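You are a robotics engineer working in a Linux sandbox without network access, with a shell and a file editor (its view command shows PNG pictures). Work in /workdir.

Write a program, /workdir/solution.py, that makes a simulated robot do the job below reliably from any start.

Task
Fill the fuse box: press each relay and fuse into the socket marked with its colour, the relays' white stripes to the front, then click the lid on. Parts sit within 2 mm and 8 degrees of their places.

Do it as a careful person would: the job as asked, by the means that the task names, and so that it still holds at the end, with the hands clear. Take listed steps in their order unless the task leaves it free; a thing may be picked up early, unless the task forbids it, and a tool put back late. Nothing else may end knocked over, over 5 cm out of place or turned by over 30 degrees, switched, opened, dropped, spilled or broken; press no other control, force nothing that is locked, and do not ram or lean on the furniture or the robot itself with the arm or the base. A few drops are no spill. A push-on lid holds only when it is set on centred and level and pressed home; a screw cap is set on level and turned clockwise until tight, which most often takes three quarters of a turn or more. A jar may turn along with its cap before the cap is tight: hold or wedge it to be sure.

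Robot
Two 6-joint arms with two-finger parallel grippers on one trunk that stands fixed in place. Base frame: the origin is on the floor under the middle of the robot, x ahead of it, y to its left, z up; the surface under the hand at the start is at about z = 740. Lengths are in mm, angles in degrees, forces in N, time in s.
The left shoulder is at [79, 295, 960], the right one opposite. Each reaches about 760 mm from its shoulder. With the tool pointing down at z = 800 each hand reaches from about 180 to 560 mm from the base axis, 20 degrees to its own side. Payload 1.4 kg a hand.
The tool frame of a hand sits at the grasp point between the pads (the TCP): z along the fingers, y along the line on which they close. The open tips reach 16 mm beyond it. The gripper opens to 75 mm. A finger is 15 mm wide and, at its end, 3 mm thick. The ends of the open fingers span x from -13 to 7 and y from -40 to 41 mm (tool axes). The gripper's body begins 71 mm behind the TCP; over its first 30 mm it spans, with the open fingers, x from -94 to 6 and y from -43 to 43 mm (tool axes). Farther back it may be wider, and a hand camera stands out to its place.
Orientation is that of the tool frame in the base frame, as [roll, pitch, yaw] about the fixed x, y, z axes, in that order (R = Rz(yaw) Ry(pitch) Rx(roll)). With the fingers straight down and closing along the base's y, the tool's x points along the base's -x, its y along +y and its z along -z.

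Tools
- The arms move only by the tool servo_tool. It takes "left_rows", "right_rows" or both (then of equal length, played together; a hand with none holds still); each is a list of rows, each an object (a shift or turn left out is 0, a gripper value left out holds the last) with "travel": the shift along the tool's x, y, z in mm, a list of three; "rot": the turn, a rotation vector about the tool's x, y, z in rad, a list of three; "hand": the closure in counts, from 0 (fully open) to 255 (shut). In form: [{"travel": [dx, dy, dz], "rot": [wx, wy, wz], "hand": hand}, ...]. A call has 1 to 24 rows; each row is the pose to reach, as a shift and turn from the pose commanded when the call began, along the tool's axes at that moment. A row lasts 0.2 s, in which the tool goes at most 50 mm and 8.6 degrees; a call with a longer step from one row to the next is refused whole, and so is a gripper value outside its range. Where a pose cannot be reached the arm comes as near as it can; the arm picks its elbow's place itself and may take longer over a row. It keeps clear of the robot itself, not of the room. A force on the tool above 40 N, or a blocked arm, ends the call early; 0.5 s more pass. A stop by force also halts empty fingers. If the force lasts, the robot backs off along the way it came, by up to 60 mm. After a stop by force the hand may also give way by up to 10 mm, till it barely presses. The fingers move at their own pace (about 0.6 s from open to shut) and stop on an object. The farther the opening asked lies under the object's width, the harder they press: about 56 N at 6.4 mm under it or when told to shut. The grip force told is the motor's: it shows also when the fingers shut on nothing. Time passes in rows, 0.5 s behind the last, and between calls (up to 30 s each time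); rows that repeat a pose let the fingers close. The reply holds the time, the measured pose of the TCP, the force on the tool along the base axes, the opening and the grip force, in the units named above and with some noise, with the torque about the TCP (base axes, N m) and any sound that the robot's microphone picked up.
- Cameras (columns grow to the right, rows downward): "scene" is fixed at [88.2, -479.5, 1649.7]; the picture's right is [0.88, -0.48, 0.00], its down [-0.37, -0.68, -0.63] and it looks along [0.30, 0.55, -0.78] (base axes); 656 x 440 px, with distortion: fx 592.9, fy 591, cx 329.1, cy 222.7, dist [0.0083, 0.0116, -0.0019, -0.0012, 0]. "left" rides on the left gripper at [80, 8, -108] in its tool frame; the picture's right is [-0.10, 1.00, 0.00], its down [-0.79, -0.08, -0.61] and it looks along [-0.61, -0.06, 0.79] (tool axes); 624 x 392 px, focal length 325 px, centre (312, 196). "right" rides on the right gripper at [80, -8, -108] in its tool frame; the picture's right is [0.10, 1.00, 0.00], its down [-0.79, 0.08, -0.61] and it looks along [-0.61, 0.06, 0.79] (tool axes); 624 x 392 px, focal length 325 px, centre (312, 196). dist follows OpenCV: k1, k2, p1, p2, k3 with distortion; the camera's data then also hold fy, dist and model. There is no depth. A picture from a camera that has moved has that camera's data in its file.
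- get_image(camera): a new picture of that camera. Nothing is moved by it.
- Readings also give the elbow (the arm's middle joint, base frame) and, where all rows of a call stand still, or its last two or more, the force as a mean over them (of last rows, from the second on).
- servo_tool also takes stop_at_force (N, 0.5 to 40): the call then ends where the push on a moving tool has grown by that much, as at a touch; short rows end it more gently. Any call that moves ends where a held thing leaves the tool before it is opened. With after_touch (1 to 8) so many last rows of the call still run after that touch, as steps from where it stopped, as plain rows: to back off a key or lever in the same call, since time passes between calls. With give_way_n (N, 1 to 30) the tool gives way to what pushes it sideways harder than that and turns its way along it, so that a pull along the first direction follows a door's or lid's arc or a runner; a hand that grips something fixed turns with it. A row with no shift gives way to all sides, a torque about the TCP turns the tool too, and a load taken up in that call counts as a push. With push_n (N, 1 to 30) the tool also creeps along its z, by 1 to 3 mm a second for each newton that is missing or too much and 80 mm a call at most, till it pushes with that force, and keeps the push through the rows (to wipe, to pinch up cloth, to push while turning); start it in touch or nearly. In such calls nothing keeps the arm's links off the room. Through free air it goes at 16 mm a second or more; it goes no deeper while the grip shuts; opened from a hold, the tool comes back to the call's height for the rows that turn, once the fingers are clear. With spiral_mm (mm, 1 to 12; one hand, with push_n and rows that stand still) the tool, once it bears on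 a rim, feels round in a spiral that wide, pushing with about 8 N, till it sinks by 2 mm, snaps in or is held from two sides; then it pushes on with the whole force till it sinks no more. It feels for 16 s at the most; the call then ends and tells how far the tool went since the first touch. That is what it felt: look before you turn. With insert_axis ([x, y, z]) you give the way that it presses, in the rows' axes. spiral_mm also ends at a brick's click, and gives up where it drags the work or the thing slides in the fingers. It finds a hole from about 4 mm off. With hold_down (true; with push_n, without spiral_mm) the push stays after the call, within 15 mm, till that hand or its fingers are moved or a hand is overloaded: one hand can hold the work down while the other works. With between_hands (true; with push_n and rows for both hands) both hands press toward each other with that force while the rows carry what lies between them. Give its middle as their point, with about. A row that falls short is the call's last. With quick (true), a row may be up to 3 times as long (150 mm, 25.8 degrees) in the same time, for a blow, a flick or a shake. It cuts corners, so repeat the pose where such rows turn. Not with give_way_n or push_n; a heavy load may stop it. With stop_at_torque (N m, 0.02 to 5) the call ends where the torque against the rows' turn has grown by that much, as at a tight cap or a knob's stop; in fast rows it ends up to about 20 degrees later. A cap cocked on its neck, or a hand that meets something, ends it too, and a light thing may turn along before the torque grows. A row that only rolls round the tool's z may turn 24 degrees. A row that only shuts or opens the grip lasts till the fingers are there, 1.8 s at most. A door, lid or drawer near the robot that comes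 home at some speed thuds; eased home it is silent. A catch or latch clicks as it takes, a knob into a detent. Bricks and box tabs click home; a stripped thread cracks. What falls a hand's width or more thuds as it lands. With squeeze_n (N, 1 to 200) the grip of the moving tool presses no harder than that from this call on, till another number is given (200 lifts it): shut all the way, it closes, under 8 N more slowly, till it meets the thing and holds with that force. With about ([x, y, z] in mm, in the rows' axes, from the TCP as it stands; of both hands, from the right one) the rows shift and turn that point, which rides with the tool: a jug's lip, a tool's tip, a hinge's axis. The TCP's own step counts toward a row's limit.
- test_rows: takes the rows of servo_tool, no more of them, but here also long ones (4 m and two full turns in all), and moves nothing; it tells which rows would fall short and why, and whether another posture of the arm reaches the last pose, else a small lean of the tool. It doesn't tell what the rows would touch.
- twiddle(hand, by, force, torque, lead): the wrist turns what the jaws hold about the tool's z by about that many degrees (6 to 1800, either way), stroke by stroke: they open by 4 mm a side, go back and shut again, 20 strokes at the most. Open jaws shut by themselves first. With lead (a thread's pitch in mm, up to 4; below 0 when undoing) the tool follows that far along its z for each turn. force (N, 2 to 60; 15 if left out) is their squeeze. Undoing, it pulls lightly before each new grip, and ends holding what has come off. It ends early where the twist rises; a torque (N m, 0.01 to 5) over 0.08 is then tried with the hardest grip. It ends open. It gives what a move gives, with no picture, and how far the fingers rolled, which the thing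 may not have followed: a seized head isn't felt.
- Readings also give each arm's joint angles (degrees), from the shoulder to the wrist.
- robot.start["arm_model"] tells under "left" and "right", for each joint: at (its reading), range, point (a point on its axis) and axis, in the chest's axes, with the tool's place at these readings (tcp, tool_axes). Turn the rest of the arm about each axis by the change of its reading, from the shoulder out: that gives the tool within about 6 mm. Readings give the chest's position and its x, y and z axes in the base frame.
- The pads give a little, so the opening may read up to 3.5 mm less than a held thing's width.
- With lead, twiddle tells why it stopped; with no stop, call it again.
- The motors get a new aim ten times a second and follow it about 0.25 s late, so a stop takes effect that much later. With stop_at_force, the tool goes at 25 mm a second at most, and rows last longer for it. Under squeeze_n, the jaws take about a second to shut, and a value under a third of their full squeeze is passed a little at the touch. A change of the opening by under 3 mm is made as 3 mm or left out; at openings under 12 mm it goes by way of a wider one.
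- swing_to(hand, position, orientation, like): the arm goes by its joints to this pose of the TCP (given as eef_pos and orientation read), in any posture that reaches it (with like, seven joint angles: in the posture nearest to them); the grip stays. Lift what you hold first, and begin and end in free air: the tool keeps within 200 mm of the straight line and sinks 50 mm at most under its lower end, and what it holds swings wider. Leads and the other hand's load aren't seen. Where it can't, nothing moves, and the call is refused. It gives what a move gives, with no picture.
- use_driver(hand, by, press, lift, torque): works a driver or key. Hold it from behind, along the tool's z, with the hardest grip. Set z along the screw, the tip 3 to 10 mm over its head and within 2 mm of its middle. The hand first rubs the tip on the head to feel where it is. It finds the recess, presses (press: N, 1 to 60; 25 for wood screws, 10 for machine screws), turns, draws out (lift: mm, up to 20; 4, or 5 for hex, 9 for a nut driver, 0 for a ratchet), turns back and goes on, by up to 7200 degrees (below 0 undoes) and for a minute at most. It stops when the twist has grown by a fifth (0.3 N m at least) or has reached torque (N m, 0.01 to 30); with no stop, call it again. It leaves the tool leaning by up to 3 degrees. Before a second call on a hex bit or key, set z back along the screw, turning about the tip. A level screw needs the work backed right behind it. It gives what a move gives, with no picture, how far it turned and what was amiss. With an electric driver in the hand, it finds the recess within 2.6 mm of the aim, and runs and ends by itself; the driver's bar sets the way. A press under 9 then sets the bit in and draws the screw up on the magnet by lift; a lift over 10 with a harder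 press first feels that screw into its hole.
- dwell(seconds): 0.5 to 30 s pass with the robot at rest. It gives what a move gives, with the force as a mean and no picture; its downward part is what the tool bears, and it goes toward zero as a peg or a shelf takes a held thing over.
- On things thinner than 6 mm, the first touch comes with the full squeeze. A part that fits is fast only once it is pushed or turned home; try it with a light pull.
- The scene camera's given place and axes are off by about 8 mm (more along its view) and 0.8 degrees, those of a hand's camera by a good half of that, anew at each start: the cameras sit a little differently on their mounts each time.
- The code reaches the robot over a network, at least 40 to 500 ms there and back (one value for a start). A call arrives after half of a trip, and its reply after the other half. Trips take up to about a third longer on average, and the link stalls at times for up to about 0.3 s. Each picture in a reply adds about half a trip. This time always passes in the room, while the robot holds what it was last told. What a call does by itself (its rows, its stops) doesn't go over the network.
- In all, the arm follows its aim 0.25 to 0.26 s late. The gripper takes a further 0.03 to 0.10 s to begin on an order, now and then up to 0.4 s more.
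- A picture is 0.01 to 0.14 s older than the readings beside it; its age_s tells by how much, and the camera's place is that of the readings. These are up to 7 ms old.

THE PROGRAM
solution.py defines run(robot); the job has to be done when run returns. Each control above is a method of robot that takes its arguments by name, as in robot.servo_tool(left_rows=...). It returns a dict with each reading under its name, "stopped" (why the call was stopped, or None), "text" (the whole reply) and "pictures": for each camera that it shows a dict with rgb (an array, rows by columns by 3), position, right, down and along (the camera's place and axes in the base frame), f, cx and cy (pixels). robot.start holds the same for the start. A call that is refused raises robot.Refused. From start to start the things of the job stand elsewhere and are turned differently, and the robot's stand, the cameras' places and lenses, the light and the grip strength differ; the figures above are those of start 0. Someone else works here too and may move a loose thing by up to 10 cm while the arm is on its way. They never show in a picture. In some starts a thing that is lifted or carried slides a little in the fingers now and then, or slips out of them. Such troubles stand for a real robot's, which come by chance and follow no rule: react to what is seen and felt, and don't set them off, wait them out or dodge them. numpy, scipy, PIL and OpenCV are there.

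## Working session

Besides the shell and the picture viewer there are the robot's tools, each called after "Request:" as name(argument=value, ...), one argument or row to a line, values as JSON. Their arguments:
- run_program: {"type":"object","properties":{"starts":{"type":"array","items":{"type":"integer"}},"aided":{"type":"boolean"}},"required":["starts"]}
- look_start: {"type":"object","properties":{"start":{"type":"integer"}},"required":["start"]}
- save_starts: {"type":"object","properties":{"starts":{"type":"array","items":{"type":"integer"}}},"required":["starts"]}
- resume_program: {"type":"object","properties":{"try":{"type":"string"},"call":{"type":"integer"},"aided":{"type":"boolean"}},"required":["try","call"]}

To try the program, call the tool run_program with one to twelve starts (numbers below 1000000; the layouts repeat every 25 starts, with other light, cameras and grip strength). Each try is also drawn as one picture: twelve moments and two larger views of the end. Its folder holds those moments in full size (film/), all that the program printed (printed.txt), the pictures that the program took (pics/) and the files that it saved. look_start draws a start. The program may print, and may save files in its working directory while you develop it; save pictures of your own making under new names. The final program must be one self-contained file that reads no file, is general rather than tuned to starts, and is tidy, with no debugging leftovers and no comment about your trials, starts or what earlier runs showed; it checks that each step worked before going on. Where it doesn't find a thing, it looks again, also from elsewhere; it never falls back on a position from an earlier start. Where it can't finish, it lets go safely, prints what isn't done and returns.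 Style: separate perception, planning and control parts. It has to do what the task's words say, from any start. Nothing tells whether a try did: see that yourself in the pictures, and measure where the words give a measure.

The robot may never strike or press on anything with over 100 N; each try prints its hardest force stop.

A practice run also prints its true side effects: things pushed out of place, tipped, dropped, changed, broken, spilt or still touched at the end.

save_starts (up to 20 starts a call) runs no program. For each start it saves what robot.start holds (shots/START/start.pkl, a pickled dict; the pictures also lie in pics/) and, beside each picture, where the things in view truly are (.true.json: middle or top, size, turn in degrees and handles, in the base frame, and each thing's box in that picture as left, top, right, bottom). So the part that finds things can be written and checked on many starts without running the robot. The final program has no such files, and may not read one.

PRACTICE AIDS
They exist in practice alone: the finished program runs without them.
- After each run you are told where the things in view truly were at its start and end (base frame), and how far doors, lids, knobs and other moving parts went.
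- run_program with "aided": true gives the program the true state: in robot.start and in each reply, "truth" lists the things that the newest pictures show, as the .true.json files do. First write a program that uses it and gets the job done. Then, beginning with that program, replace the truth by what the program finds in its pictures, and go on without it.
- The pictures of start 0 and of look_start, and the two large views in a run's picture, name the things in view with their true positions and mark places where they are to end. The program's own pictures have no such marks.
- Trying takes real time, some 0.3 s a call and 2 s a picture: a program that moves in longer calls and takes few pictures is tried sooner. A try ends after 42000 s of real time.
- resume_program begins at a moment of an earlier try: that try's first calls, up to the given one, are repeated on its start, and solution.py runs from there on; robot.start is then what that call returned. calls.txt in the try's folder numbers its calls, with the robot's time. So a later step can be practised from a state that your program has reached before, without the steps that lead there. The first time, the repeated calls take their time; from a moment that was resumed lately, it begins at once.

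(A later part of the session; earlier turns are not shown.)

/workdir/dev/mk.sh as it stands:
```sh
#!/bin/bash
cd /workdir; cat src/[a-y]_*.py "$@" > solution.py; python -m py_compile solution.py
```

```bash
cd /workdir && sed -n 1480,1860p solution.py
```

```text
            return -90.0
        bend = angles[self.ELBOW] - self.limits[self.ELBOW, 0]
        ahead = min((x - TRUNK_FRONT for x, y, _ in apply(goal, HAND_CORNERS) if abs(y) < 440), default=90)
        across = -goal[1, 3] * np.sign(self.points[0, 1])
        return min(*(angles - self.limits[:, 0]), *(self.limits[:, 1] - angles),
                   bend ** 2 / 42, 3 * ahead, (230 - across) / 2)

    def sweep(self, first, second):
        """Poses on the joints' own way from one pose to another, none lower than these."""
        start, end = self.angles(first), self.angles(second)
        if start is None or end is None:
            return []
        poses = [self.forward(start + share * (end - start))[0] for share in np.linspace(0, 1, 7)[1:-1]]
        return [raised(tool, min(first[2, 3], second[2, 3])) for tool in poses]


class Arm:
    """Poses here are believed ones: the readings, turned about the wrist by the sag seen in pictures."""

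    def __init__(self, robot, side):
        self.robot, self.side = robot, side
        self.linkage = Linkage(robot.start, side)
        self.sag, self.load, self.clicked = 2.0 * Y, None, False
        self.take(robot.start)
        self.trim()
        picture = robot.start["pictures"][side]
        self.balance = colour_balance(picture)
        view = View(picture, self.balance)
        self.told_mount, self.mount_fits = inverse(self.read) @ view.told, []
        self.calibrate(view)

    def calibrate(self, view):
        """Find the camera's place on the hand; the best of the first few pictures counts."""
        self.mount_fits.append(fit_fingers(view, self.told_mount, self.gap))
        self.mount = inverse(best_of(self.mount_fits).seen)

    def take(self, reply):
        """Note a reply's readings."""
        self.clicked |= any(word in str(reply.get("heard")) for word in ("snap", "click"))
        turn = Rotation.from_euler("xyz", reply[self.side + "_orientation"], degrees=True).as_matrix()
        self.read = pose(reply[self.side + "_eef_pos"], turn)
        self.gap, self.force = reply[self.side + "_finger_gap"], np.array(reply[self.side + "_ft_force"])

    def heading(self, tool):
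        """The turn about the vertical from the base's x to the arm's plane."""
        out = apply(tool, WRIST) - self.linkage.points[0]
        return turn_about(Z * np.degrees(np.arctan2(out[1], out[0])))

    def sagged(self, tool, sign):
        wrist, turn = apply(tool, WRIST), turn_about(sign * self.heading(tool) @ self.sag)
        return pose(wrist - turn @ wrist, turn) @ tool

    @property
    def tool(self):
        return self.sagged(self.read, 1)

    @property
    def goal(self):
        return self.sagged(self.aim, 1)

    @property
    def camera(self):
        return self.tool @ self.mount

    def margin(self, goal):
        return self.linkage.margin(self.sagged(goal, -1))

    def level_by(self, seen):
        """Learn the sag from the seen pose of a thing that is known to be level."""
        for _ in range(2):
            up = (self.camera @ seen)[:3, 2]
            self.sag += self.heading(self.read).T @ np.degrees(np.cross(up, Z))

    def look(self):
        """A view from the hand, with the hand and its load masked. An arm far off its aim may still be swinging."""
        if np.linalg.norm((self.aim - self.read)[:3, 3]) > 10:
            self.take(self.robot.dwell(seconds=2))
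        view = View(self.robot.get_image(camera=self.side)["pictures"][self.side], self.balance)
        if len(self.mount_fits) < 4 and self.gap > FULL_GAP - 2:
            self.calibrate(view)
        cover_hand(view, self.mount, self.gap)
        if self.load:
            self.load.track(self, view)
        return view

    def trim(self):
        """Take the command's present lead over the readings as the one to keep."""
        self.aim = self.read

    def play(self, goals, gap=None):
        """Go through poses, a row each, or more where one would be too long; true if nothing stopped the arm."""
        corners, poses = [self.aim] + [self.sagged(goal, -1) for goal in goals], []
        for last, corner in zip(corners, corners[1:]):
            count = int(steps_between(last, corner, 48, 8.2)) + 1
            poses += [between(last, corner, (row + 1) / count) for row in range(count)]
        for first in range(0, len(poses), 24):
            batch, before = poses[first:first + 24], self.tool
            steps = [inverse(self.aim) @ row for row in batch]
            rows = [{"travel": step[:3, 3].tolist(), "rot": np.radians(turn_vector(step)).tolist()} for step in steps]
            if gap is not None:
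                for row in rows:
                    row["hand"] = int(round(np.clip(254 * (1 - gap / FULL_GAP), 0, 255))) if gap else 255
            reply = self.robot.servo_tool(**{self.side + "_rows": rows})
            self.take(reply)
            self.aim = pose(batch[-1][:3, 3], turn_about(turn_vector(batch[-1])))
            stopped = reply["stopped"] or "out of reach" in reply["text"]
            if stopped:
                self.trim()
            if self.load and (self.gap < self.load.width - 4 or "left the tool" in str(stopped)):
                lost, self.load = self.load, None
                raise Slip(lost, between(before, self.tool, 0.6)[:3, 3])
            if stopped:
                return False
        return True

    def move(self, *goals, pace=35.0, gap=None, settle=1):
        """Go in straight lines through the goals, at most pace mm a row, and ease into the last."""
        corners = [self.goal, *goals]
        lengths = [steps_between(last, corner, pace, 6.5) for last, corner in zip(corners, corners[1:])]
        marks = np.r_[0, np.cumsum(lengths)]
        count = int(np.ceil(marks[-1])) + 2
        speeds = np.minimum(np.minimum(0.5 * np.arange(1, count + 1), 0.25 * 2.0 ** np.arange(count)[::-1]), 1)
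        poses = []
        for way in np.cumsum(speeds) / speeds.sum() * marks[-1]:
            leg = min(np.searchsorted(marks, way), len(lengths)) - 1
            poses.append(between(corners[leg], corners[leg + 1], (way - marks[leg]) / lengths[leg]))
        return self.play(poses + poses[-1:] * settle, gap)

    def grip(self, gap):
        return self.play([self.goal] * 2, gap)


# ======================================================================================
# Control: the steps of the job
# ======================================================================================

# A way to work pins into their holes: the part's tilt, how far it is drawn forward,
# how deep it is pressed meanwhile, and the ends of a sweep from side to side before that.
Entry = namedtuple("Entry", "tilt draw depth sweep")
AIMED, SWEPT = Entry(11.0, 7.0, 2.0, [0]), Entry(5.0, 5.0, 3.0, [0, -4, 4, -2, 0])
ENTRIES = [(AIMED, 2), (AIMED, 2), (SWEPT, 1.5), (SWEPT, 3.5), (AIMED, 3.5), (SWEPT, -0.5), (SWEPT, 1.5), (AIMED, 0.5),
           (SWEPT, 5), (SWEPT, -2), (SWEPT, 1.5)]


class Worker:
    def __init__(self, robot):
        self.robot, self.arms = robot, [Arm(robot, "left"), Arm(robot, "right")]
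        self.box, self.holders, self.lid = Box(), [Holder(Relay), Holder(Fuse)], Lid()
        self.things = [self.box, *self.holders, self.lid]
        self.stray, self.left_at, self.misses, self.effort = None, None, [], Counter()

    def holder_of(self, kind):
        return next(holder for holder in self.holders if holder.kind is kind)

    # Moving and looking

    def travel(self, arm, goal, gap=None, height=TRAVEL_Z):
        """Rise, cross over everything and come down to the goal, with the other hand out of the way."""
        for other in self.arms:
            if other is not arm and hands_meet(other.goal, goal):
                self.park(other)
        shift, turn = difference(arm.goal, goal)
        up, over = raised(arm.goal, height), raised(goal, height)
        if np.linalg.norm(turn) > 50:
            way = [up, *arm.linkage.sweep(up, over), over]
        else:
            way = [up, over] if np.linalg.norm(shift[:2]) > 12 or np.linalg.norm(turn) > 15 else []
        if not arm.move(*way, goal, gap=gap) and np.linalg.norm((arm.tool - goal)[:3, 3]) > 15:
            raise Setback(f"the {arm.side} hand was stopped on its way")

    def park(self, arm):
        rest = hand_pose((340, 430 if arm.side == "left" else -430, 930), 0, 10)
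        if np.linalg.norm((arm.goal - rest)[:3, 3]) > 30:
            up = raised(arm.goal, TRAVEL_Z)
            arm.move(up, *arm.linkage.sweep(up, rest), rest)

    def nearest_arms(self, point):
        return self.arms if point[1] > 0 else self.arms[::-1]

    def look_at(self, arm, target, distance=300.0):
        """A view of a point; None where the arm can't get one."""
        tool = viewpoint(arm, target, distance)
        if tool is None:
            return None
        self.travel(arm, tool, gap=FULL_GAP)
        return arm.look()

    def find(self, thing, arms=None, whole=True, distance=300.0):
        """Look for a thing from one place after another, till it is found and, if wanted, read in whole."""
        for arm in arms or self.nearest_arms(thing.latest[:3, 3]):
            found, targets = False, search_targets(arm, thing.pose(arm)[:3, 3])
            while targets:
                target = targets.pop(0)
                view = self.look_at(arm, target, distance)
                fit = view and thing.sight(arm, view, span=160 + np.linalg.norm(target - thing.pose(arm)[:3, 3]))
                if fit:
                    thing.read(view, fit)
                    if thing.known or not whole:
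                        return
                    if not found:
                        found, targets = True, search_targets(arm, thing.pose(arm)[:3, 3])
        raise Setback(f"the {thing.name} wasn't found")

    def survey(self):
        """Find and read whatever isn't known yet, or no longer."""
        for arm in self.arms:
            if arm.side not in self.box.sightings:
                self.find(self.box, [arm], whole=False)
        for thing in (self.box, *self.holders):
            needed = thing is self.box or any(seat.holds for seat in thing.seats)
            if not thing.known or (thing.lost and needed):
                self.find(thing)

    def read_again(self, kind):
        """Read the colours of a kind's labels and parts anew, each time from closer by."""
        self.effort[kind] += 1
        for thing in (self.box, self.holder_of(kind)):
            for seat in thing.seats:
                seat.unread = seat.kind is kind and not seat.done
            self.find(thing, distance=300.0 - 35 * self.effort[kind])

    # Taking hold and letting go

    def close_in(self, arm, thing, tool, gap, side=Z):
        """Come close to a pose from one side, both in a thing's frame, looking twice on the way; gives that pose."""
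        thing.attend(arm)
        for height in (60, 26):
            before = thing.pose(arm) @ tool
            self.travel(arm, thing.pose(arm) @ shifted(tool, side * height), gap=gap)
            if not thing.sight(arm, arm.look()):
                raise Setback(f"the {thing.name} isn't where it was")
            arm.trim()
            if np.linalg.norm((thing.pose(arm) @ tool - before)[:3, 3]) > height / 2.5:
                raise Setback(f"the {thing.name} has moved")
        return thing.pose(arm) @ tool

    def take(self, arm, thing, local, grasp, width, side=Z):
        """Grip what sits at local in a thing. Gives its pose in the tool frame, or None where the fingers missed it."""
        goal = self.close_in(arm, thing, local @ grasp, min(width + 16, FULL_GAP), side)
        if arm.move(goal, pace=5) and arm.tool[2, 3] - goal[2, 3] < 6:
            arm.grip(0)
            if abs(arm.gap - width + 1) < 3:
                return inverse(arm.tool) @ thing.pose(arm) @ local
        self.let_go(arm, width)
        return None

    def lift(self, arm, load):
        arm.load = load
        arm.move(shifted(arm.goal, Z * 22), pace=9, settle=0)

    def let_go(self, arm, width):
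        arm.load, self.left_at = None, arm.tool[:3, 3]
        arm.grip(min(width + 15, FULL_GAP))
        arm.move(shifted(arm.goal, Z * 45), pace=14)

    def set_down(self, arm, place, height=TRAVEL_Z):
        """Lower the load till it bears on the bench at a place, and let go."""
        tool = arm.load.tool_for(place)
        self.travel(arm, shifted(tool, Z * 20), height=height)
        arm.trim()
        arm.move(shifted(tool, -Z * 5), pace=5)
        self.let_go(arm, arm.load.width)

    def free_hands(self):
        """Lay down what the last step has left in a hand, on a free spot of the bench."""
        for arm in self.arms:
            if isinstance(arm.load, HeldPart):
                held = arm.tool @ arm.load.grip
                spot = Obstacles(self.things).free_spot(held[1, 3])
                self.set_down(arm, shifted(resting(arm.load.kind, held[:3, :3]), spot))
            elif arm.load:
                rests = (rest for rest in lid_rests(Obstacles([self.box, *self.holders]), self.box, self.lid)
                         if room_at(arm, [arm.load.tool_for(rest)], LID_TRAVEL_Z) > FAIR_ROOM)
                self.lay_lid(arm, next(rests, self.lid.pose(arm)))

    # Working at the box

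    def line_up(self, arm, thing):
        """See the load and a thing in one picture, so that the next move sets one right to the other."""
        if not any(thing.sight(arm, arm.look(), span=span) for span in (40, 130)):
            raise Setback(f"the {thing.name} doesn't show")
        arm.trim()

    def held_in(self, arm, thing):
        """The load's pose in a thing's frame, while it bears on that thing."""
        fit = thing.fit(arm, arm.look(), span=0)
        return inverse(fit.seen) @ inverse(arm.mount) @ arm.load.grip if fit else None

    def press(self, arm, travel):
        """Push straight down, harder and harder, on something that is travel short of home, till it clicks."""
        home = shifted(arm.goal, Z * (arm.tool[2, 3] - arm.goal[2, 3] - travel))
        for depth in range(12, 48, 5):
            if arm.clicked or not arm.move(shifted(home, -Z * depth), pace=4, settle=0) or arm.force[2] > 33:
                break
        arm.move(home, pace=8, settle=0)
        return arm.clicked

    # Relays and fuses

    def feel_pins(self, arm, socket):
        """Learn how deep the load sits in the fingers by setting its pins down beside their holes."""
        pins, before = socket.kind.pins, arm.goal
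        above, down = (arm.load.tool_for(socket.pose(arm, pins + rise) @ pose(4.5 * Y)) for rise in (8, -5))
        arm.move(above, pace=8)
        self.line_up(arm, socket.thing)
        arm.move(down, pace=3)
        place = self.held_in(arm, socket.thing)
        if place is not None:
            arm.load.grip = arm.load.grip @ pose(Z * (pins - place[2, 3]))
        arm.move(before, pace=8, settle=0)

    def try_entry(self, arm, socket, entry, behind, lead):
        """Set the front pins down behind their holes, then draw them in while the part comes upright.

        lead is how far the command runs ahead of the part during the draw. Gives the part's pose in the socket.
        """
        toe = pose((-0.4 * socket.kind.length, 0, -socket.kind.pins))

        def tool(depth, side=0.0, drawn=0.0, slant=1.0):
            shift = toe[:3, 3] * X + (*((behind, side) + drawn * lead), -depth)
            tilted = pose(shift, turn_about(-Y * slant * entry.tilt)) @ inverse(toe)
            return arm.load.tool_for(socket.pose(arm, 0) @ tilted)

        if arm.load.too_far_turned(arm, socket.pose(arm, 0)):
            raise Setback(f"the {arm.load.name} has turned in the fingers")
        arm.move(tool(-20), tool(-8), pace=8)
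        self.line_up(arm, socket.thing)
        arm.clicked = False
        sides = [side for first, last in zip(entry.sweep, entry.sweep[1:])
                 for side in np.linspace(first, last, int(abs(last - first) / 1.2) + 2)[1:]]
        shares, depth = (0.2, 0.4, 0.6, 0.8, 1, 1), entry.depth
        arm.play([tool(step) for step in (-6, -4, -2, 0, depth / 2, depth)]
                 + [tool(depth, side) for side in sides] + [tool(depth, 0, share) for share in shares]
                 + [tool(depth + (5 - depth) * share, 0, 1 - 0.55 * share ** 2, 1 - 1.125 * share) for share in shares]
                 + [tool(6, 0, 0.35, 0)] * 2)
        place = self.held_in(arm, socket.thing)
        return place if place is None else inverse(socket.local(0)) @ place

    def insert(self, arm, socket, home):
        """Get the held part's pins into a seat and, if it is to go home, press it till it clicks."""
        socket.thing.attend(arm)
        self.travel(arm, arm.load.tool_for(socket.pose(arm, socket.kind.pins + 26)))
        self.line_up(arm, socket.thing)
        entries = [(entry, behind) for entry, behind in ENTRIES if arm.load.tracked or entry is SWEPT]
        if socket.label and not arm.load.tracked:
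            self.feel_pins(arm, socket)
        # The arm is softest across its own plane, so a straight draw needs a sideways lead.
        heading = yaw_of(arm.heading(arm.tool)) - yaw_of(socket.pose(arm))
        way = -np.array([1, np.tan(np.radians(np.clip(heading - 12 * np.sign(heading), -45, 45)))])
        correction = np.zeros(2)
        for entry, behind in entries:
            place = self.try_entry(arm, socket, entry, behind, entry.draw * way + correction)
            off, rise = (np.zeros(2), socket.kind.pins) if place is None else (place[:2, 3], place[2, 3])
            pressing = home and arm.load.clearance > 1
            if rise < 9.8 or (pressing and rise < 10.7 and np.linalg.norm(off) < 1.3):
                socket.rise, socket.fast = rise, pressing and self.press(arm, rise)
                if socket.fast or not pressing:
                    return
            else:
                correction = np.clip(correction - 0.6 * off, -3, 3)
            clear = arm.load.tool_for(socket.pose(arm, socket.kind.pins + 6))
            arm.move(raised(arm.goal, clear[2, 3]), pace=5, settle=0)
            if rise > socket.kind.pins + 6:  # Something lies in the way.
                break
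        socket.jams += 1
        raise Setback(f"the {arm.load.name} doesn't go into {socket}")

    def check_seat(self, arm, socket):
        """Measure how far the part in a socket stands above home; it is fast if it clicked and is down."""
        view = arm.look()
        fit = socket.thing.sight(arm, view, span=40, without=socket)
        part = fit and socket.fit_part(view, fit, socket.holds)
        if part and part.support > 0.55:
            socket.rise = max((inverse(fit.seen) @ part.seen)[2, 3], 0)
            socket.fast &= socket.rise < 4
        if socket.fast:
            socket.rise = 0.0

    def seat(self, arm, socket, home=False):
        self.insert(arm, socket, home)
        socket.holds = arm.load.colour
```

```bash
cd /workdir && sed -n 1860,2080p solution.py
```

```text
        socket.holds = arm.load.colour
        self.let_go(arm, arm.load.width)
        self.check_seat(arm, socket)

    def pick(self, carry):
        arm, source = carry.arm, carry.source
        kind, colour = source.kind, source.holds
        grip = self.take(arm, source.thing, source.local(), grasp_of(kind, carry.lean), kind.width)
        source.holds, source.rise, source.fast = None, 0.0, False
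        if grip is None:
            raise Setback(f"the fingers missed the {colour} {kind.name}")
        self.lift(arm, HeldPart(kind, colour, kind.width, grip))

    def carry(self, carry):
        arm, source, socket = carry.arm, carry.source, carry.socket
        try:
            self.pick(carry)
            self.seat(arm, socket, home=arm.load.colour == socket.label)
        except Setback:
            if arm.load:
                self.seat(arm, source)
            elif source.thing is not self.box:
                source.unread = True  # The part may be in its slot or not.
            raise

    # Parts that have fallen

    def scan(self, target, distance=300.0):
        """What the nearer arm sees around a point; None where it can't look there."""
        arm = self.nearest_arms(target)[0]
        self.box.attend(arm)  # A fallen part may lie aslant, so the sag learnt from one isn't kept.
        view = self.look_at(arm, target, distance)
        return view and Scan(arm, view, self.things)

    def search(self, kind, colour):
        """Look over the bench for a missing part, closely at whatever may be it, till it shows in a seat or astray."""
        near, checked = self.holder_of(kind).latest[:3, 3] if self.left_at is None else self.left_at, []
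        for target in bench_targets(near):
            wide = self.scan(target)
            if wide and wide.note_seat(kind, colour):
                return
            for spot in sorted(wide.spots(kind, colour) if wide else [], key=lambda spot: np.linalg.norm(spot - near)):
                if all(np.linalg.norm(spot - other) > 25 for other in checked):
                    checked.append(spot)
                    close = self.scan(spot, 200)
                    if close and close.note_seat(kind, colour):
                        return
                    self.stray = close and close.identify(kind, colour, spot)
                    if self.stray:
                        return
        self.effort[kind, colour] += 12
        raise Setback(f"the {colour} {kind.name} wasn't found")

    def drag(self, stray, arm, tool, shift):
        """Draw a part that no grip fits into the open, with the shut fingertips on top of it."""
        goal = shifted(self.close_in(arm, stray, tool, 40), -Z * 6)
        arm.grip(0)
        arm.move(goal, pace=8)
        arm.move(shifted(goal, shift), pace=8)
        self.let_go(arm, 0)

    def regrasp(self, stray, arm, grasp, width, end):
        """Take the stray to a seat, or to a pose on the bench."""
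        self.misses.append(stray.latest @ stray.local @ grasp)  # It counts as a miss till the part is held.
        grip = self.take(arm, stray, stray.local, grasp, width)
        if grip is None:
            raise Setback(f"the fingers missed the {stray.name}")
        self.misses.clear()
        self.lift(arm, HeldPart(stray.kind, stray.colour, width, grip))
        if isinstance(end, Seat):
            self.seat(arm, end)
        else:
            self.set_down(arm, end)

    def recover(self, kind, colour):
        """Find a missing part or, once it is found, bring it one move nearer to a seat."""
        self.effort[kind, colour] += 1
        if self.lid.lost:
            self.find(self.lid)
        stray, self.stray, obstacles = self.stray, None, Obstacles(self.things)
        if not stray or (stray.kind, stray.colour) != (kind, colour):
            return self.search(kind, colour)
        self.left_at = stray.latest[:3, 3]
        move_cost = 8 + 2 * self.effort[kind, colour]  # It grows, so that the part isn't moved to and fro.
        ways = Regrasp(self.arms, self.box.seats + self.holder_of(kind).seats, obstacles, stray, move_cost)
        if move := ways.first_move(self.misses):
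            self.regrasp(stray, *move)
        elif drag := plan_drag(self.arms, obstacles, stray):
            self.drag(stray, *drag)
        else:
            self.effort[kind, colour] += 12
            raise Setback(f"the {stray.name} is out of reach")

    # The lid

    def lift_lid(self, carry):
        """A hand that leans far comes from the front, so that the lid stays in its sight."""
        side = Z - 0.8 * X * (carry.lean > 36)
        grip = self.take(carry.arm, self.lid, np.eye(4), lid_grasp(carry.lean), HANDLE[1], side)
        if grip is None:
            raise Setback("the fingers missed the lid's handle")
        self.lift(carry.arm, HeldLid(grip))

    def lay_lid(self, arm, rest):
        self.set_down(arm, rest, LID_TRAVEL_Z)
        self.lid.keep(arm, rest)

    def centre_lid(self, arm):
        """Nudge the lid while it rides on the box's rim; true once it has sunk over the rim."""
        for _ in range(4):
            place = self.held_in(arm, self.box)
            if arm.clicked or place is None or np.abs((place - LID_HOME)[:3, 3]).max() < 5:
                return arm.clicked or place is not None
            nudge = LID_HOME @ inverse(level_pose((*place[:2, 3], LID_HOME[2, 3]), yaw_of(place)))
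            arm.move(self.box.pose(arm) @ nudge @ inverse(self.box.pose(arm)) @ arm.goal, pace=2)
        return False

    def press_lid(self, arm):
        """Set the held lid on the box, centred and level, and press it till it clicks."""
        def tool(above):
            return arm.load.tool_for(shifted(self.box.pose(arm) @ LID_HOME, Z * above))

        rim = LID_HEIGHT - LID_HOME[2, 3]
        self.box.attend(arm)
        self.travel(arm, tool(rim + 36), height=LID_TRAVEL_Z)
        self.line_up(arm, self.box)
        for _ in range(4):
            arm.move(tool(rim + 8), pace=10)
            self.line_up(arm, self.box)
            arm.clicked = False
            arm.move(tool(0), pace=3)
            if self.centre_lid(arm) and self.press(arm, 1.5):
                self.lid.fast = True
                self.let_go(arm, HANDLE[1])
                return
        raise Setback("the lid doesn't click on")

    def close_lid(self):
        """Put the lid on or, where it stands badly for that, bring it nearer first."""
        self.find(self.lid)
        direct, fetch = plan_lid(self.arms, Obstacles([self.box, *self.holders]), self.box, self.lid)
        if fetch:
            self.lift_lid(fetch)
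            self.lay_lid(fetch.arm, fetch.end)
        elif direct.room > 0:
            self.lift_lid(direct)
            self.press_lid(direct.arm)
        else:
            raise Setback("the lid is out of reach")

    # The whole job

    def step(self):
        """Do the next thing that the job needs; false where there is nothing more that can be done."""
        self.free_hands()
        if self.lid.fast:
            return False
        self.survey()
        missing, spare = count_parts(self.box, self.holders)
        misread = [kind for kind, _ in missing if kind in dict(spare) and self.effort[kind] < 3]
        router = Router(self.arms, self.box, self.holders)
        carry = router.next_carry()
        patience = 12 if carry and not carry.socket.jams else 40
        sought = [part for part in missing if self.effort[part] < patience]
        if misread:
            self.read_again(misread[0])
        elif sought:
            self.recover(*sought[0])
        elif carry:
            self.carry(carry)
        elif stranded := router.stranded():
            self.pick(stranded)  # The next step lays it on the bench, from where it goes on like a fallen part.
        elif all(seat.done for seat in self.box.seats):
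            self.close_lid()
        else:
            return False
        return True

    def withdraw(self):
        self.free_hands()
        for arm in self.arms:
            self.park(arm)

    def undone(self):
        """What is left of the job, in words."""
        sockets = [f"{seat} isn't filled" for seat in self.box.seats if not seat.done]
        return sockets + ([] if self.lid.fast else ["the lid isn't on"])


# ======================================================================================
# Control: the job from start to end
# ======================================================================================

MOST_STEPS, MOST_SETBACKS_IN_A_ROW = 120, 12


def attempt(worker, action):
    """The result of an action; None after a setback."""
    try:
        return action()
    except (Setback, worker.robot.Refused) as setback:
        print(f"Setback: {setback}.")
        if isinstance(setback, Slip):
            worker.left_at = setback.place
        return None


def run(robot):
    worker, setbacks = Worker(robot), 0
    for _ in range(MOST_STEPS):
        going = attempt(worker, worker.step)
        setbacks = setbacks + 1 if going is None else 0
        if going is False or setbacks == MOST_SETBACKS_IN_A_ROW:
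            break
    attempt(worker, worker.withdraw)
    undone = worker.undone()
    print("Not done: " + "; ".join(undone) + "." if undone else "All relays and fuses are in and the lid is on.")
```

```bash
cd /workdir && cat dev/pics.py && cat dev/dbg.py && cat dev/rp.py && cat dev/replay.py | head -80 && cat runs/048_start154/printed.txt && head -c 1500 runs/048_start154/calls.txt
```

```text
"""montage of a clean run's pictures by call number: pics.py RUN COLS n,n [scale]"""
import sys,cv2,numpy as np,glob
run,cols=sys.argv[1],int(sys.argv[2]); ims=[]; sc=float(sys.argv[4]) if len(sys.argv)>4 else 1
calls=[int(l.split()[0]) for l in open(f'/workdir/runs/{run}/calls.txt') if 'get_image' in l]
files=sorted(glob.glob(f'/workdir/runs/{run}/pics/*.png'),key=lambda f:int(f.split('/')[-1].split('_')[0]))[3:]
for n in map(int,sys.argv[3].split(',')):
    i=max(i for i,c in enumerate(calls) if c<=n)
    im=cv2.resize(cv2.imread(files[i]),None,fx=sc,fy=sc,interpolation=cv2.INTER_AREA); cv2.putText(im,f'{calls[i]} '+files[i].split('/')[-1],(4,16),0,.5,(0,255,255),2); ims.append(im)
while len(ims)%cols: ims.append(0*ims[0])
cv2.imwrite('/workdir/view/a.png',np.vstack([np.hstack(ims[i:i+cols]) for i in range(0,len(ims),cols)]))


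# ---- dev instrumentation
import pickle, time, traceback
np.set_printoptions(suppress=True,precision=2,linewidth=200)
LOG=[]; RB=[None]
class Rec:
    def __init__(s,robot): s.r=robot; s.start=robot.start; s.Refused=robot.Refused; s.last=robot.start; s.truth=robot.start.get('truth'); s.n=0
    def __getattr__(s,name):
        def call(**kw):
            r=getattr(s.r,name)(**kw); s.n+=1
            q=r
            if name=='get_image':
                q=dict(r); q['pictures']={c:{**p,'rgb':cv2.imencode('.png',p['rgb'])[1]} for c,p in r['pictures'].items()}
            LOG.append(dict(name=name,kw=kw,r=q,last=s.last,n=s.n))
            if name=='get_image': s.truth=r.get('truth')
            elif name!='test_rows':
                s.last=r
                x=[l for l in r['text'].split('\n') if not l.startswith(('left_','right_','chest','time_s','left joints','right joints','stops so'))]
                if x: say('REPLY',x)
            return r
        return call
def P6(T): return np.r_[T[:3,3],turn_vector(T)]
TRACE=open('trace.txt','w')
_print=print
def say(*a): _print(f'[{RB[0].n} {RB[0].last["time_s"]:.0f}s]',*a,flush=True,file=TRACE)
def print(*a): _print(*a); say('PRINT',*a)
def hook(owner,name,after=None,before=None):
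    isdict=isinstance(owner,dict); old=owner[name] if isdict else getattr(owner,name)
    def new(*a,**k):
        if before: before(*a,**k)
        r=old(*a,**k)
        if after: after(r,*a,**k)
        return r
    if isdict: owner[name]=new
    else: setattr(owner,name,new)
def mark(**k):
    if LOG: LOG[-1].setdefault('marks',[]).append(k)
def _sight(f,t,arm,view,**k):
    say('  see',t.name,arm.side,*((P6(t.latest),'sup %.2f'%f.support,f.count,'sag',arm.sag[:2]) if f else ('NONE',)))
    mark(what='sight',name=t.name,seen=f and f.seen,mount=arm.mount,camera=arm.camera,gap=arm.gap,seats=[(s.holds,s.rise) for s in t.seats])
hook(Thing,'sight',_sight)
def _track(f,l,arm,view):
    say('  held',P6(inverse(l.first)@l.grip),'sup %.2f'%f.support,f.count)
    mark(what='track',first=l.first,grip=l.grip,mount=arm.mount,colour=l.pieces[0].colour,width=l.width)
hook(Load,'track',_track)
hook(Arm,'calibrate',lambda r,a,v: say('  mount',a.side,P6(inverse(a.told_mount)@inverse(a.mount_fits[-1].seen))[:3],'%.2f'%a.mount_fits[-1].support))
hook(Worker,'find',lambda r,w,t,*a,**k: say('FOUND',t.name,[s.label or s.holds for s in t.seats]))
hook(Worker,'carry',before=lambda w,c: say('CARRY',c.arm.side,c.source.holds,'from',c.source.thing.name,c.source.place,'to',c.socket,'lean',c.lean,'room %.0f'%c.room))
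hook(Worker,'held_in',lambda r,w,a,t: say('  inbox',None if r is None else P6(r),'F',a.force,'lead',(a.aim-a.read)[:3,3]))
hook(Worker,'take',lambda r,w,a,t,lo,g,*x,**k: say('  took',None if r is None else P6(g@r),'gap',a.gap))
hook(Worker,'press',lambda r,w,a,h: say('  pressed',r,[(e['n'],e['r'][a.side+'_ft_force'][2]) for e in LOG[-8:] if e['name']=='servo_tool']))
hook(Worker,'check_seat',lambda r,w,a,s: say('  seat',s,'(%s)'%s.label,s.holds,'rise %.1f'%s.rise,s.fast))
hook(Worker,'try_entry',lambda r,w,a,s,e,o,l: say('ENTRY',s.kind.name,a.side,'swept' if e is SWEPT else 'aimed',o,l,None if r is None else P6(r)))
hook(Worker,'feel_pins',lambda r,w,a,s: say('FELT',P6(inverse(a.load.first)@a.load.grip)))
hook(Worker,'read_again',before=lambda w,k: say('READ AGAIN',k.name))
def _true(name): return [(t['centre'],t['yaw'],t['tilt']) for t in RB[0].truth or [] if t['name']==name and (t['tilt']>20 or not 763<t['centre'][2]<790)]
hook(Worker,'search',lambda r,w,k,c: say('STRAY',c,k.name,w.stray and (P6(w.stray.latest),'pins',-(w.stray.latest@w.stray.local)[:3,2]),_true(c+' '+k.name)))
hook(Scan,'note_seat',lambda r,sc,k,c: r and say('IN SEAT',[(str(s),round(s.rise,1)) for t in sc.things for s in t.seats if s.holds==c and not s.done]))
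hook(Scan,'identify',lambda r,sc,k,c,sp: say('  identify',sp,r and P6(r.latest)))
def _desc(t):
    f=np.cross(t[:3,1],Z); return 'yaw %.0f lean %.0f'%(np.degrees(np.arctan2(f[1],f[0])),np.degrees(np.arcsin(t[:3,2]@unit(f))))
def _regrasp(m,R,misses):
    say('REGRASP',m and (m[0].side,m[2],_desc(R.start@m[1]),'leeway %.1f'%R.obstacles.leeway(R.start@m[1],m[2]+12,R.floor),'->',str(m[3]) if isinstance(m[3],Seat) else (m[3][:3,3],-m[3][:3,2],_desc(m[3]@m[1])),'%.1f'%R.worth(R.here)))
hook(Regrasp,'first_move',_regrasp)
hook(Worker,'lift_lid',before=lambda w,c: say('LID',c.arm.side,'lean',c.lean,'room %.0f'%c.room,'to',P6(c.end),[t['centre']+[t['yaw']] for t in RB[0].truth or [] if 'lid' in t['name']]))
hook(Worker,'drag',before=lambda w,st,a,t,sh: say('DRAG',a.side,_desc(st.latest@t),sh))
_run=run
def run(robot):
    RB[0]=Rec(robot); t0=time.process_time()
    try: _run(RB[0])
    except Exception: say('CRASH',traceback.format_exc()); _print('CRASH')
    finally:
        say('END cpu %.0f'%(time.process_time()-t0),'pictures',sum(e['name']=='get_image' for e in LOG))
        pickle.dump(LOG,open('log.pkl','wb'))
"""replay(run,last,patch): run a logged try's own build against its log; patch(G,L,rb) may hook things"""
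import sys,pickle,os,cv2,numpy as np
def replay(run,last,patch,src=None):
    src=open(src or f'/workdir/runs/{run}/solution.py').read()
    L=pickle.load(open(f'/workdir/runs/{run}/log.pkl','rb')); os.makedirs('/tmp/rp'+run,exist_ok=True); os.chdir('/tmp/rp'+run)
    S=pickle.load(open(f'/workdir/shots/{run.split("start")[1]}/start.pkl','rb'))
    class Done(BaseException): pass
    class R:
        start=S; Refused=type('Refused',(Exception,),{}); i=0
        def __getattr__(s,name):
            def call(**kw):
                e=L[s.i]; s.i+=1
                if e['n']>last: raise Done
                assert e['name']==name,(e['n'],name); r=e['r']
                if name=='get_image': r=dict(r,pictures={c:{**p,'rgb':cv2.imdecode(p['rgb'],1)} for c,p in r['pictures'].items()})
                return r
            return call
    G={'__name__':'sol'}; exec(src,G); rb=R()
    exec(open('/workdir/dev/lib.py').read().split('def overlay')[1].split('def readpose')[0].join(['def overlay','']),G)
    patch(G,L,rb)
    try: G['run'](rb)
    except Done: pass
    return G
"""replay a run's own build against its log and pickle the state at each scan"""
import sys,pickle,os,cv2,numpy as np,copy
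run,last=sys.argv[1],int(sys.argv[2]); src=open(sys.argv[3] if len(sys.argv)>3 else f'/workdir/runs/{run}/solution.py').read()
L=pickle.load(open(f'/workdir/runs/{run}/log.pkl','rb')); os.makedirs('/tmp/rp'+run,exist_ok=True); os.chdir('/tmp/rp'+run)
S=pickle.load(open(f'/workdir/shots/{run.split("start")[1]}/start.pkl','rb'))
class Done(BaseException): pass
class R:
    start=S; Refused=type('Refused',(Exception,),{}); i=0
    def __getattr__(s,name):
        def call(**kw):
            e=L[s.i]; s.i+=1
            if e['n']>last: raise Done
            assert e['name']==name,(e['n'],name); r=e['r']
            if name=='get_image': r=dict(r,pictures={c:{**p,'rgb':cv2.imdecode(p['rgb'],1)} for c,p in r['pictures'].items()})
            return r
        return call
G={'__name__':'sol'}; exec(src,G); out=[]; rb=R()
old=G['Worker'].scan
def scan(w,target,distance=300.0):
    sc=old(w,target,distance)
    if sc:
        a=sc.arm; e=L[rb.i-1]; p=dict(list(e['r']['pictures'].values())[0]); p['rgb']=cv2.imdecode(p['rgb'],1)
        out.append(dict(run=run,n=e['n'],pic=p,truth=e['r'].get('truth'),camera=a.camera,mount=a.mount,gap=a.gap,balance=a.balance,d=distance,side=a.side,target=target,name=CUR[0],t=None,
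          things=[(t.name,t.pose(a),[(s.holds,s.rise) for s in t.seats]) for t in w.things],labels=[s.label for s in w.box.seats]))
    return sc
G['Worker'].scan=scan; CUR=[None]; oldf=G['Worker'].search
def fs(w,k,c): CUR[0]=f'{c} {k.name}'; return oldf(w,k,c)
G['Worker'].search=fs
try: G['run'](rb)
except Done: pass
pickle.dump(out,open(f'/workdir/dev/scans_{run}.pkl','wb')); print(run,len(out))
Setback: the fingers missed the orange fuse.
Setback: the orange fuse wasn't found.
Setback: the red fuse doesn't go into fuse place 7 of the fuse box.
Setback: the orange fuse wasn't found.
Setback: the orange fuse wasn't found.
Not done: fuse place 7 of the fuse box isn't filled; the lid isn't on.
1 3.2 s servo_tool
2 3.2 s get_image
3 8.6 s servo_tool
4 12.9 s servo_tool
5 13.0 s get_image
6 19.0 s servo_tool
7 21.2 s servo_tool
8 21.2 s get_image
9 24.0 s servo_tool
10 24.1 s get_image
11 26.9 s servo_tool
12 26.9 s get_image
13 30.4 s servo_tool
14 30.4 s get_image
15 33.8 s servo_tool
16 33.8 s get_image
17 35.8 s servo_tool
18 35.8 s get_image
19 39.5 s servo_tool
20 39.5 s get_image
21 50.4 s servo_tool
22 50.5 s get_image
23 52.0 s servo_tool
24 52.1 s get_image
25 53.5 s servo_tool
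26 55.6 s servo_tool
27 58.6 s servo_tool
28 59.9 s servo_tool
29 61.9 s servo_tool
30 64.8 s servo_tool
31 64.8 s get_image
32 67.4 s servo_tool
33 67.4 s get_image
34 83.8 s servo_tool
35 83.9 s get_image
36 85.4 s servo_tool
37 85.5 s get_image
38 87.8 s servo_tool
39 89.0 s servo_tool
40 90.3 s servo_tool
41 92.3 s servo_tool
42 95.5 s servo_tool
43 95.6 s get_image
44 98.1 s servo_tool
45 98.1 s get_image
46 117.2 s servo_tool
47 118.5 s servo_tool
48 118.5 s get_image
49 120.2 s servo_tool
50 120.3 s get_image
51 122.4 s servo_tool
52 123.6 s servo_tool
53 125.3 s servo_tool
54 127.7 s servo_tool
55 133.1 s servo_tool
56 136.8 s servo_tool
57 139.0 s servo_tool
58 140.6 s servo_tool
59 142.5 s servo_tool
60 147.9 s servo_tool
61 151.1 s servo_tool
62 151.1 s get_image
63 153.4 s servo_tool
64 153.4 s get_image
65 155.6 s servo_tool
66 155.7 s get_image
67 158.1 s servo_tool
68 158.2 s get_image
69 161.9 s servo_tool
70 164.9 s servo_tool
71 164.9 s get_image
72 168.7 s servo_to
```

View /workdir/runs/048_start154/film.png

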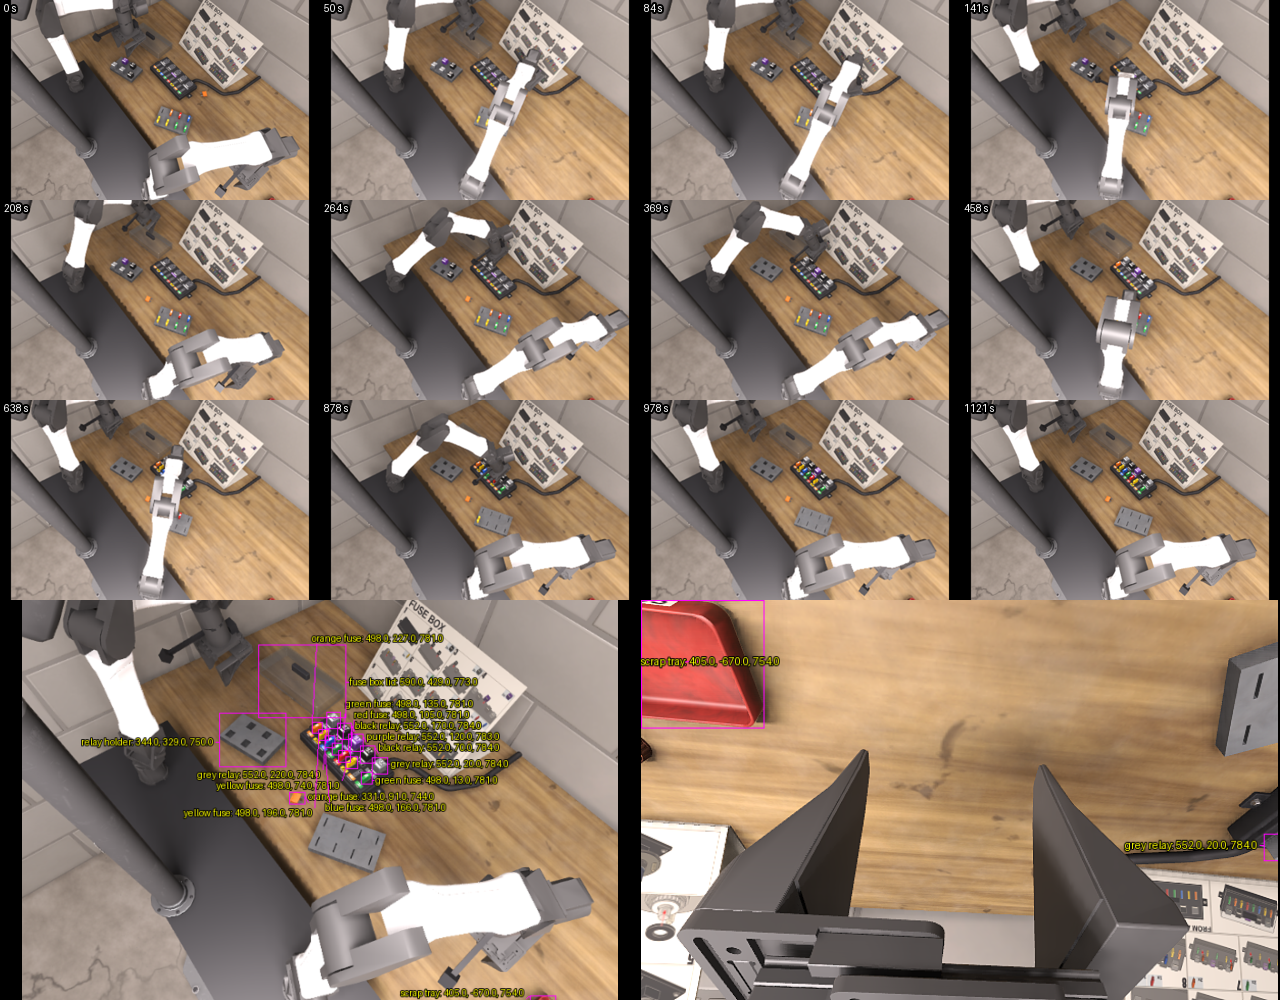

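View /workdir/runs/048_start152/film.png

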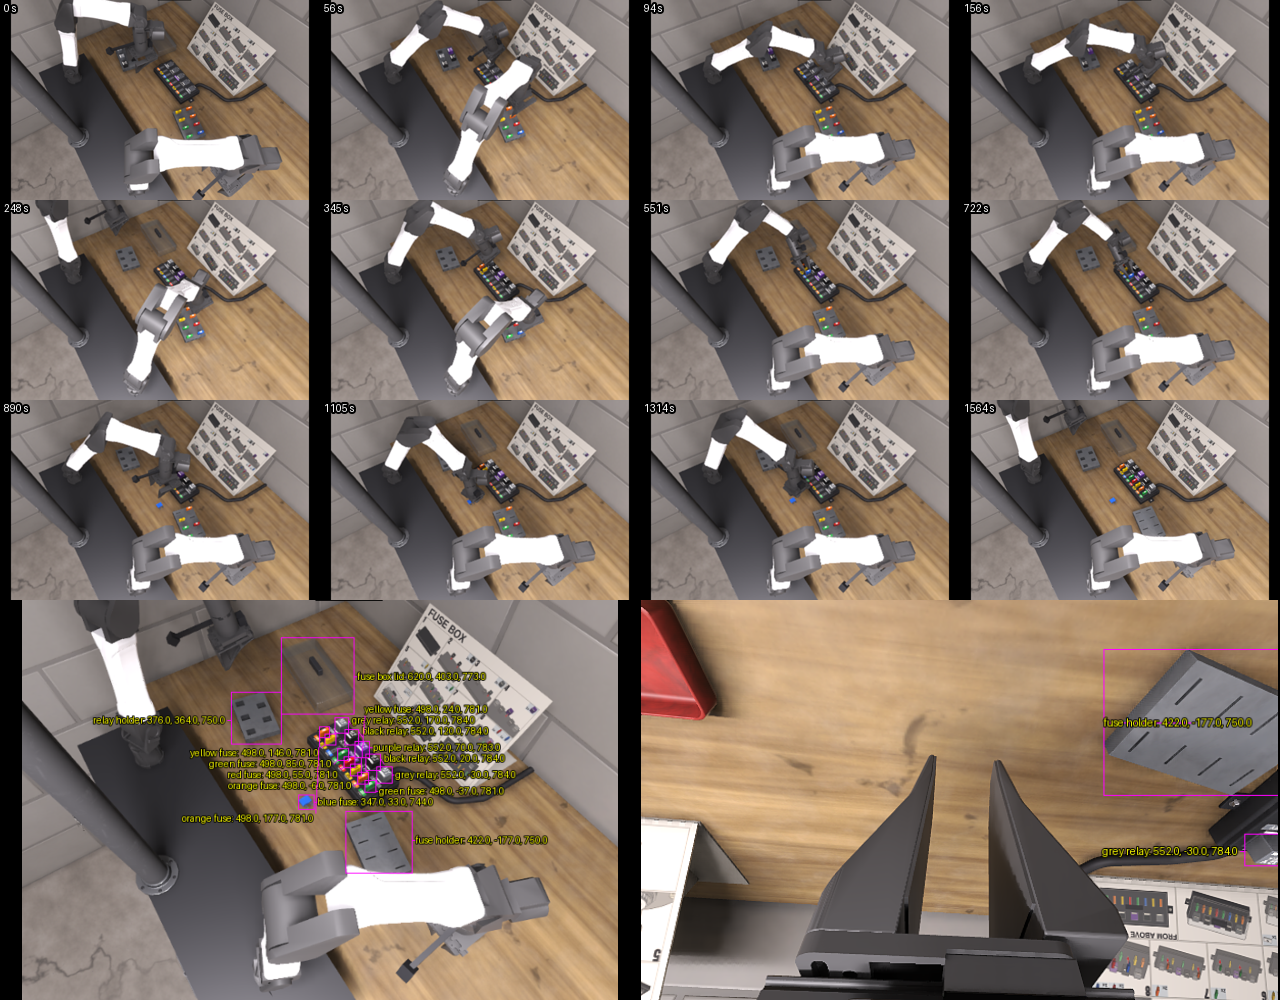

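```bash
cd /workdir && python dev/pics.py 048_start154 3 20,22,24,33,35,37,45,48,50,62,64,66,68,71,73 0.68 && dev/mk.sh dev/dbg.py
```

```text
(no output)
```

View /workdir/view/a.png

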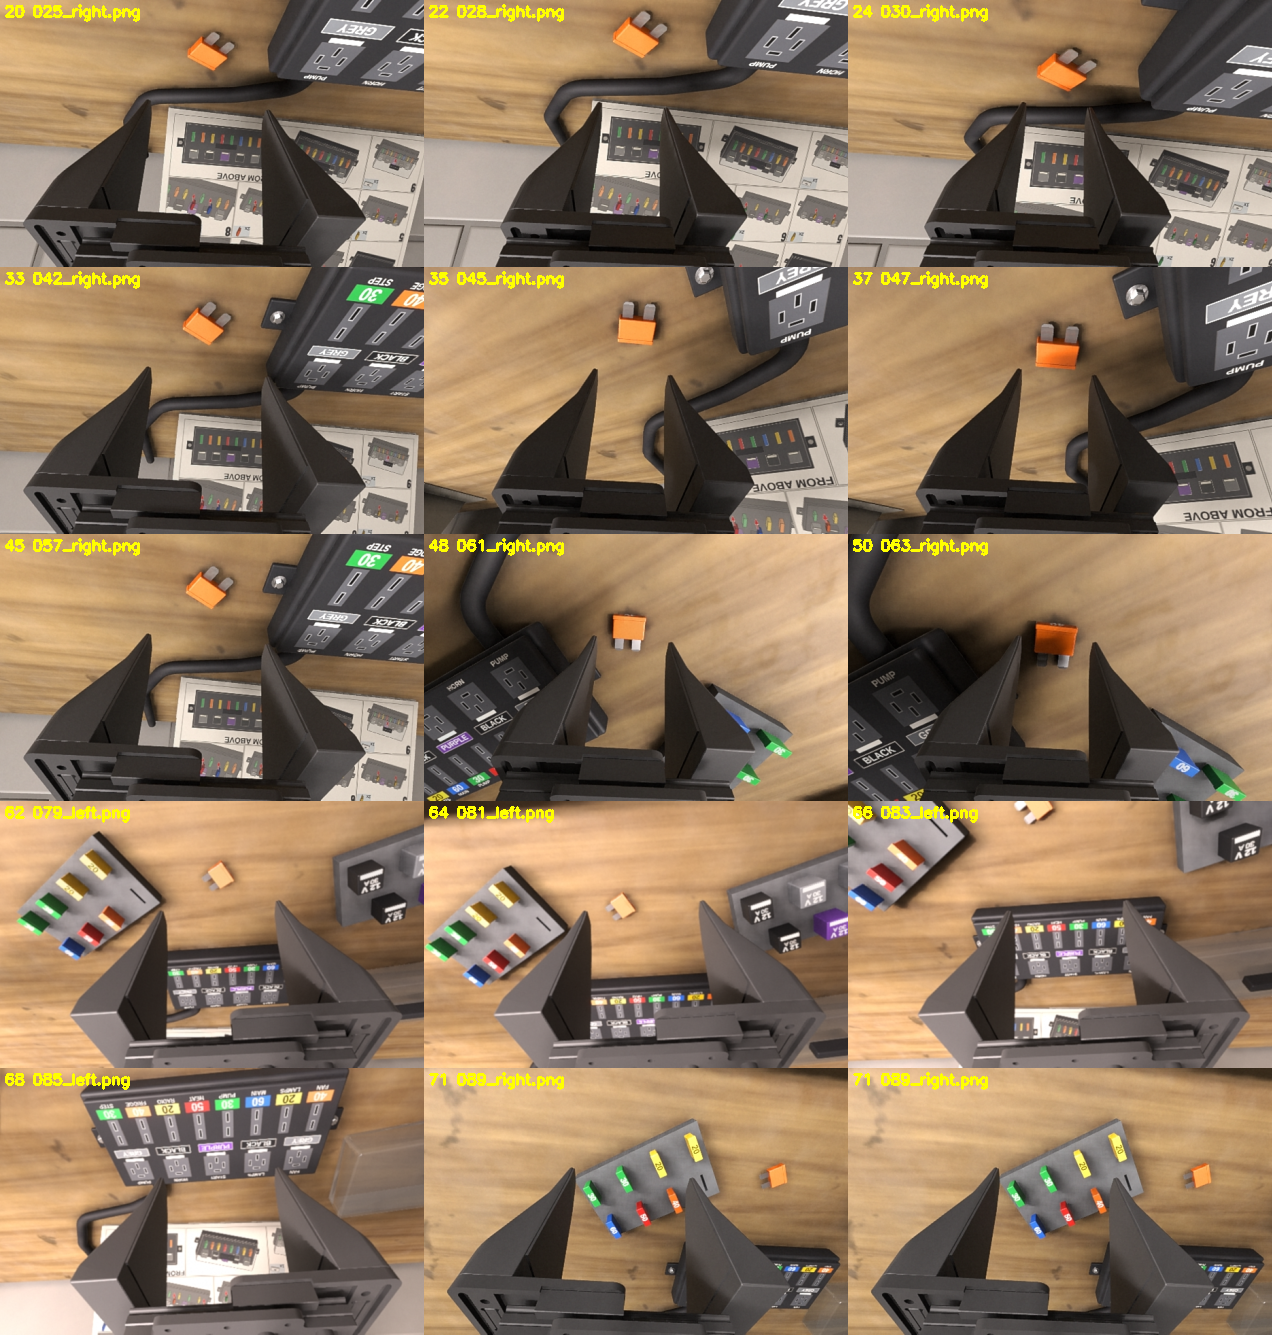

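Request:
save_starts(
  starts=[152,154],
)

```text
shots/152: start.pkl, pics/000_scene.true.json, pics/000_right.true.json, pics/000_left.true.json
shots/154: start.pkl, pics/000_scene.true.json, pics/000_right.true.json, pics/000_left.true.json
```

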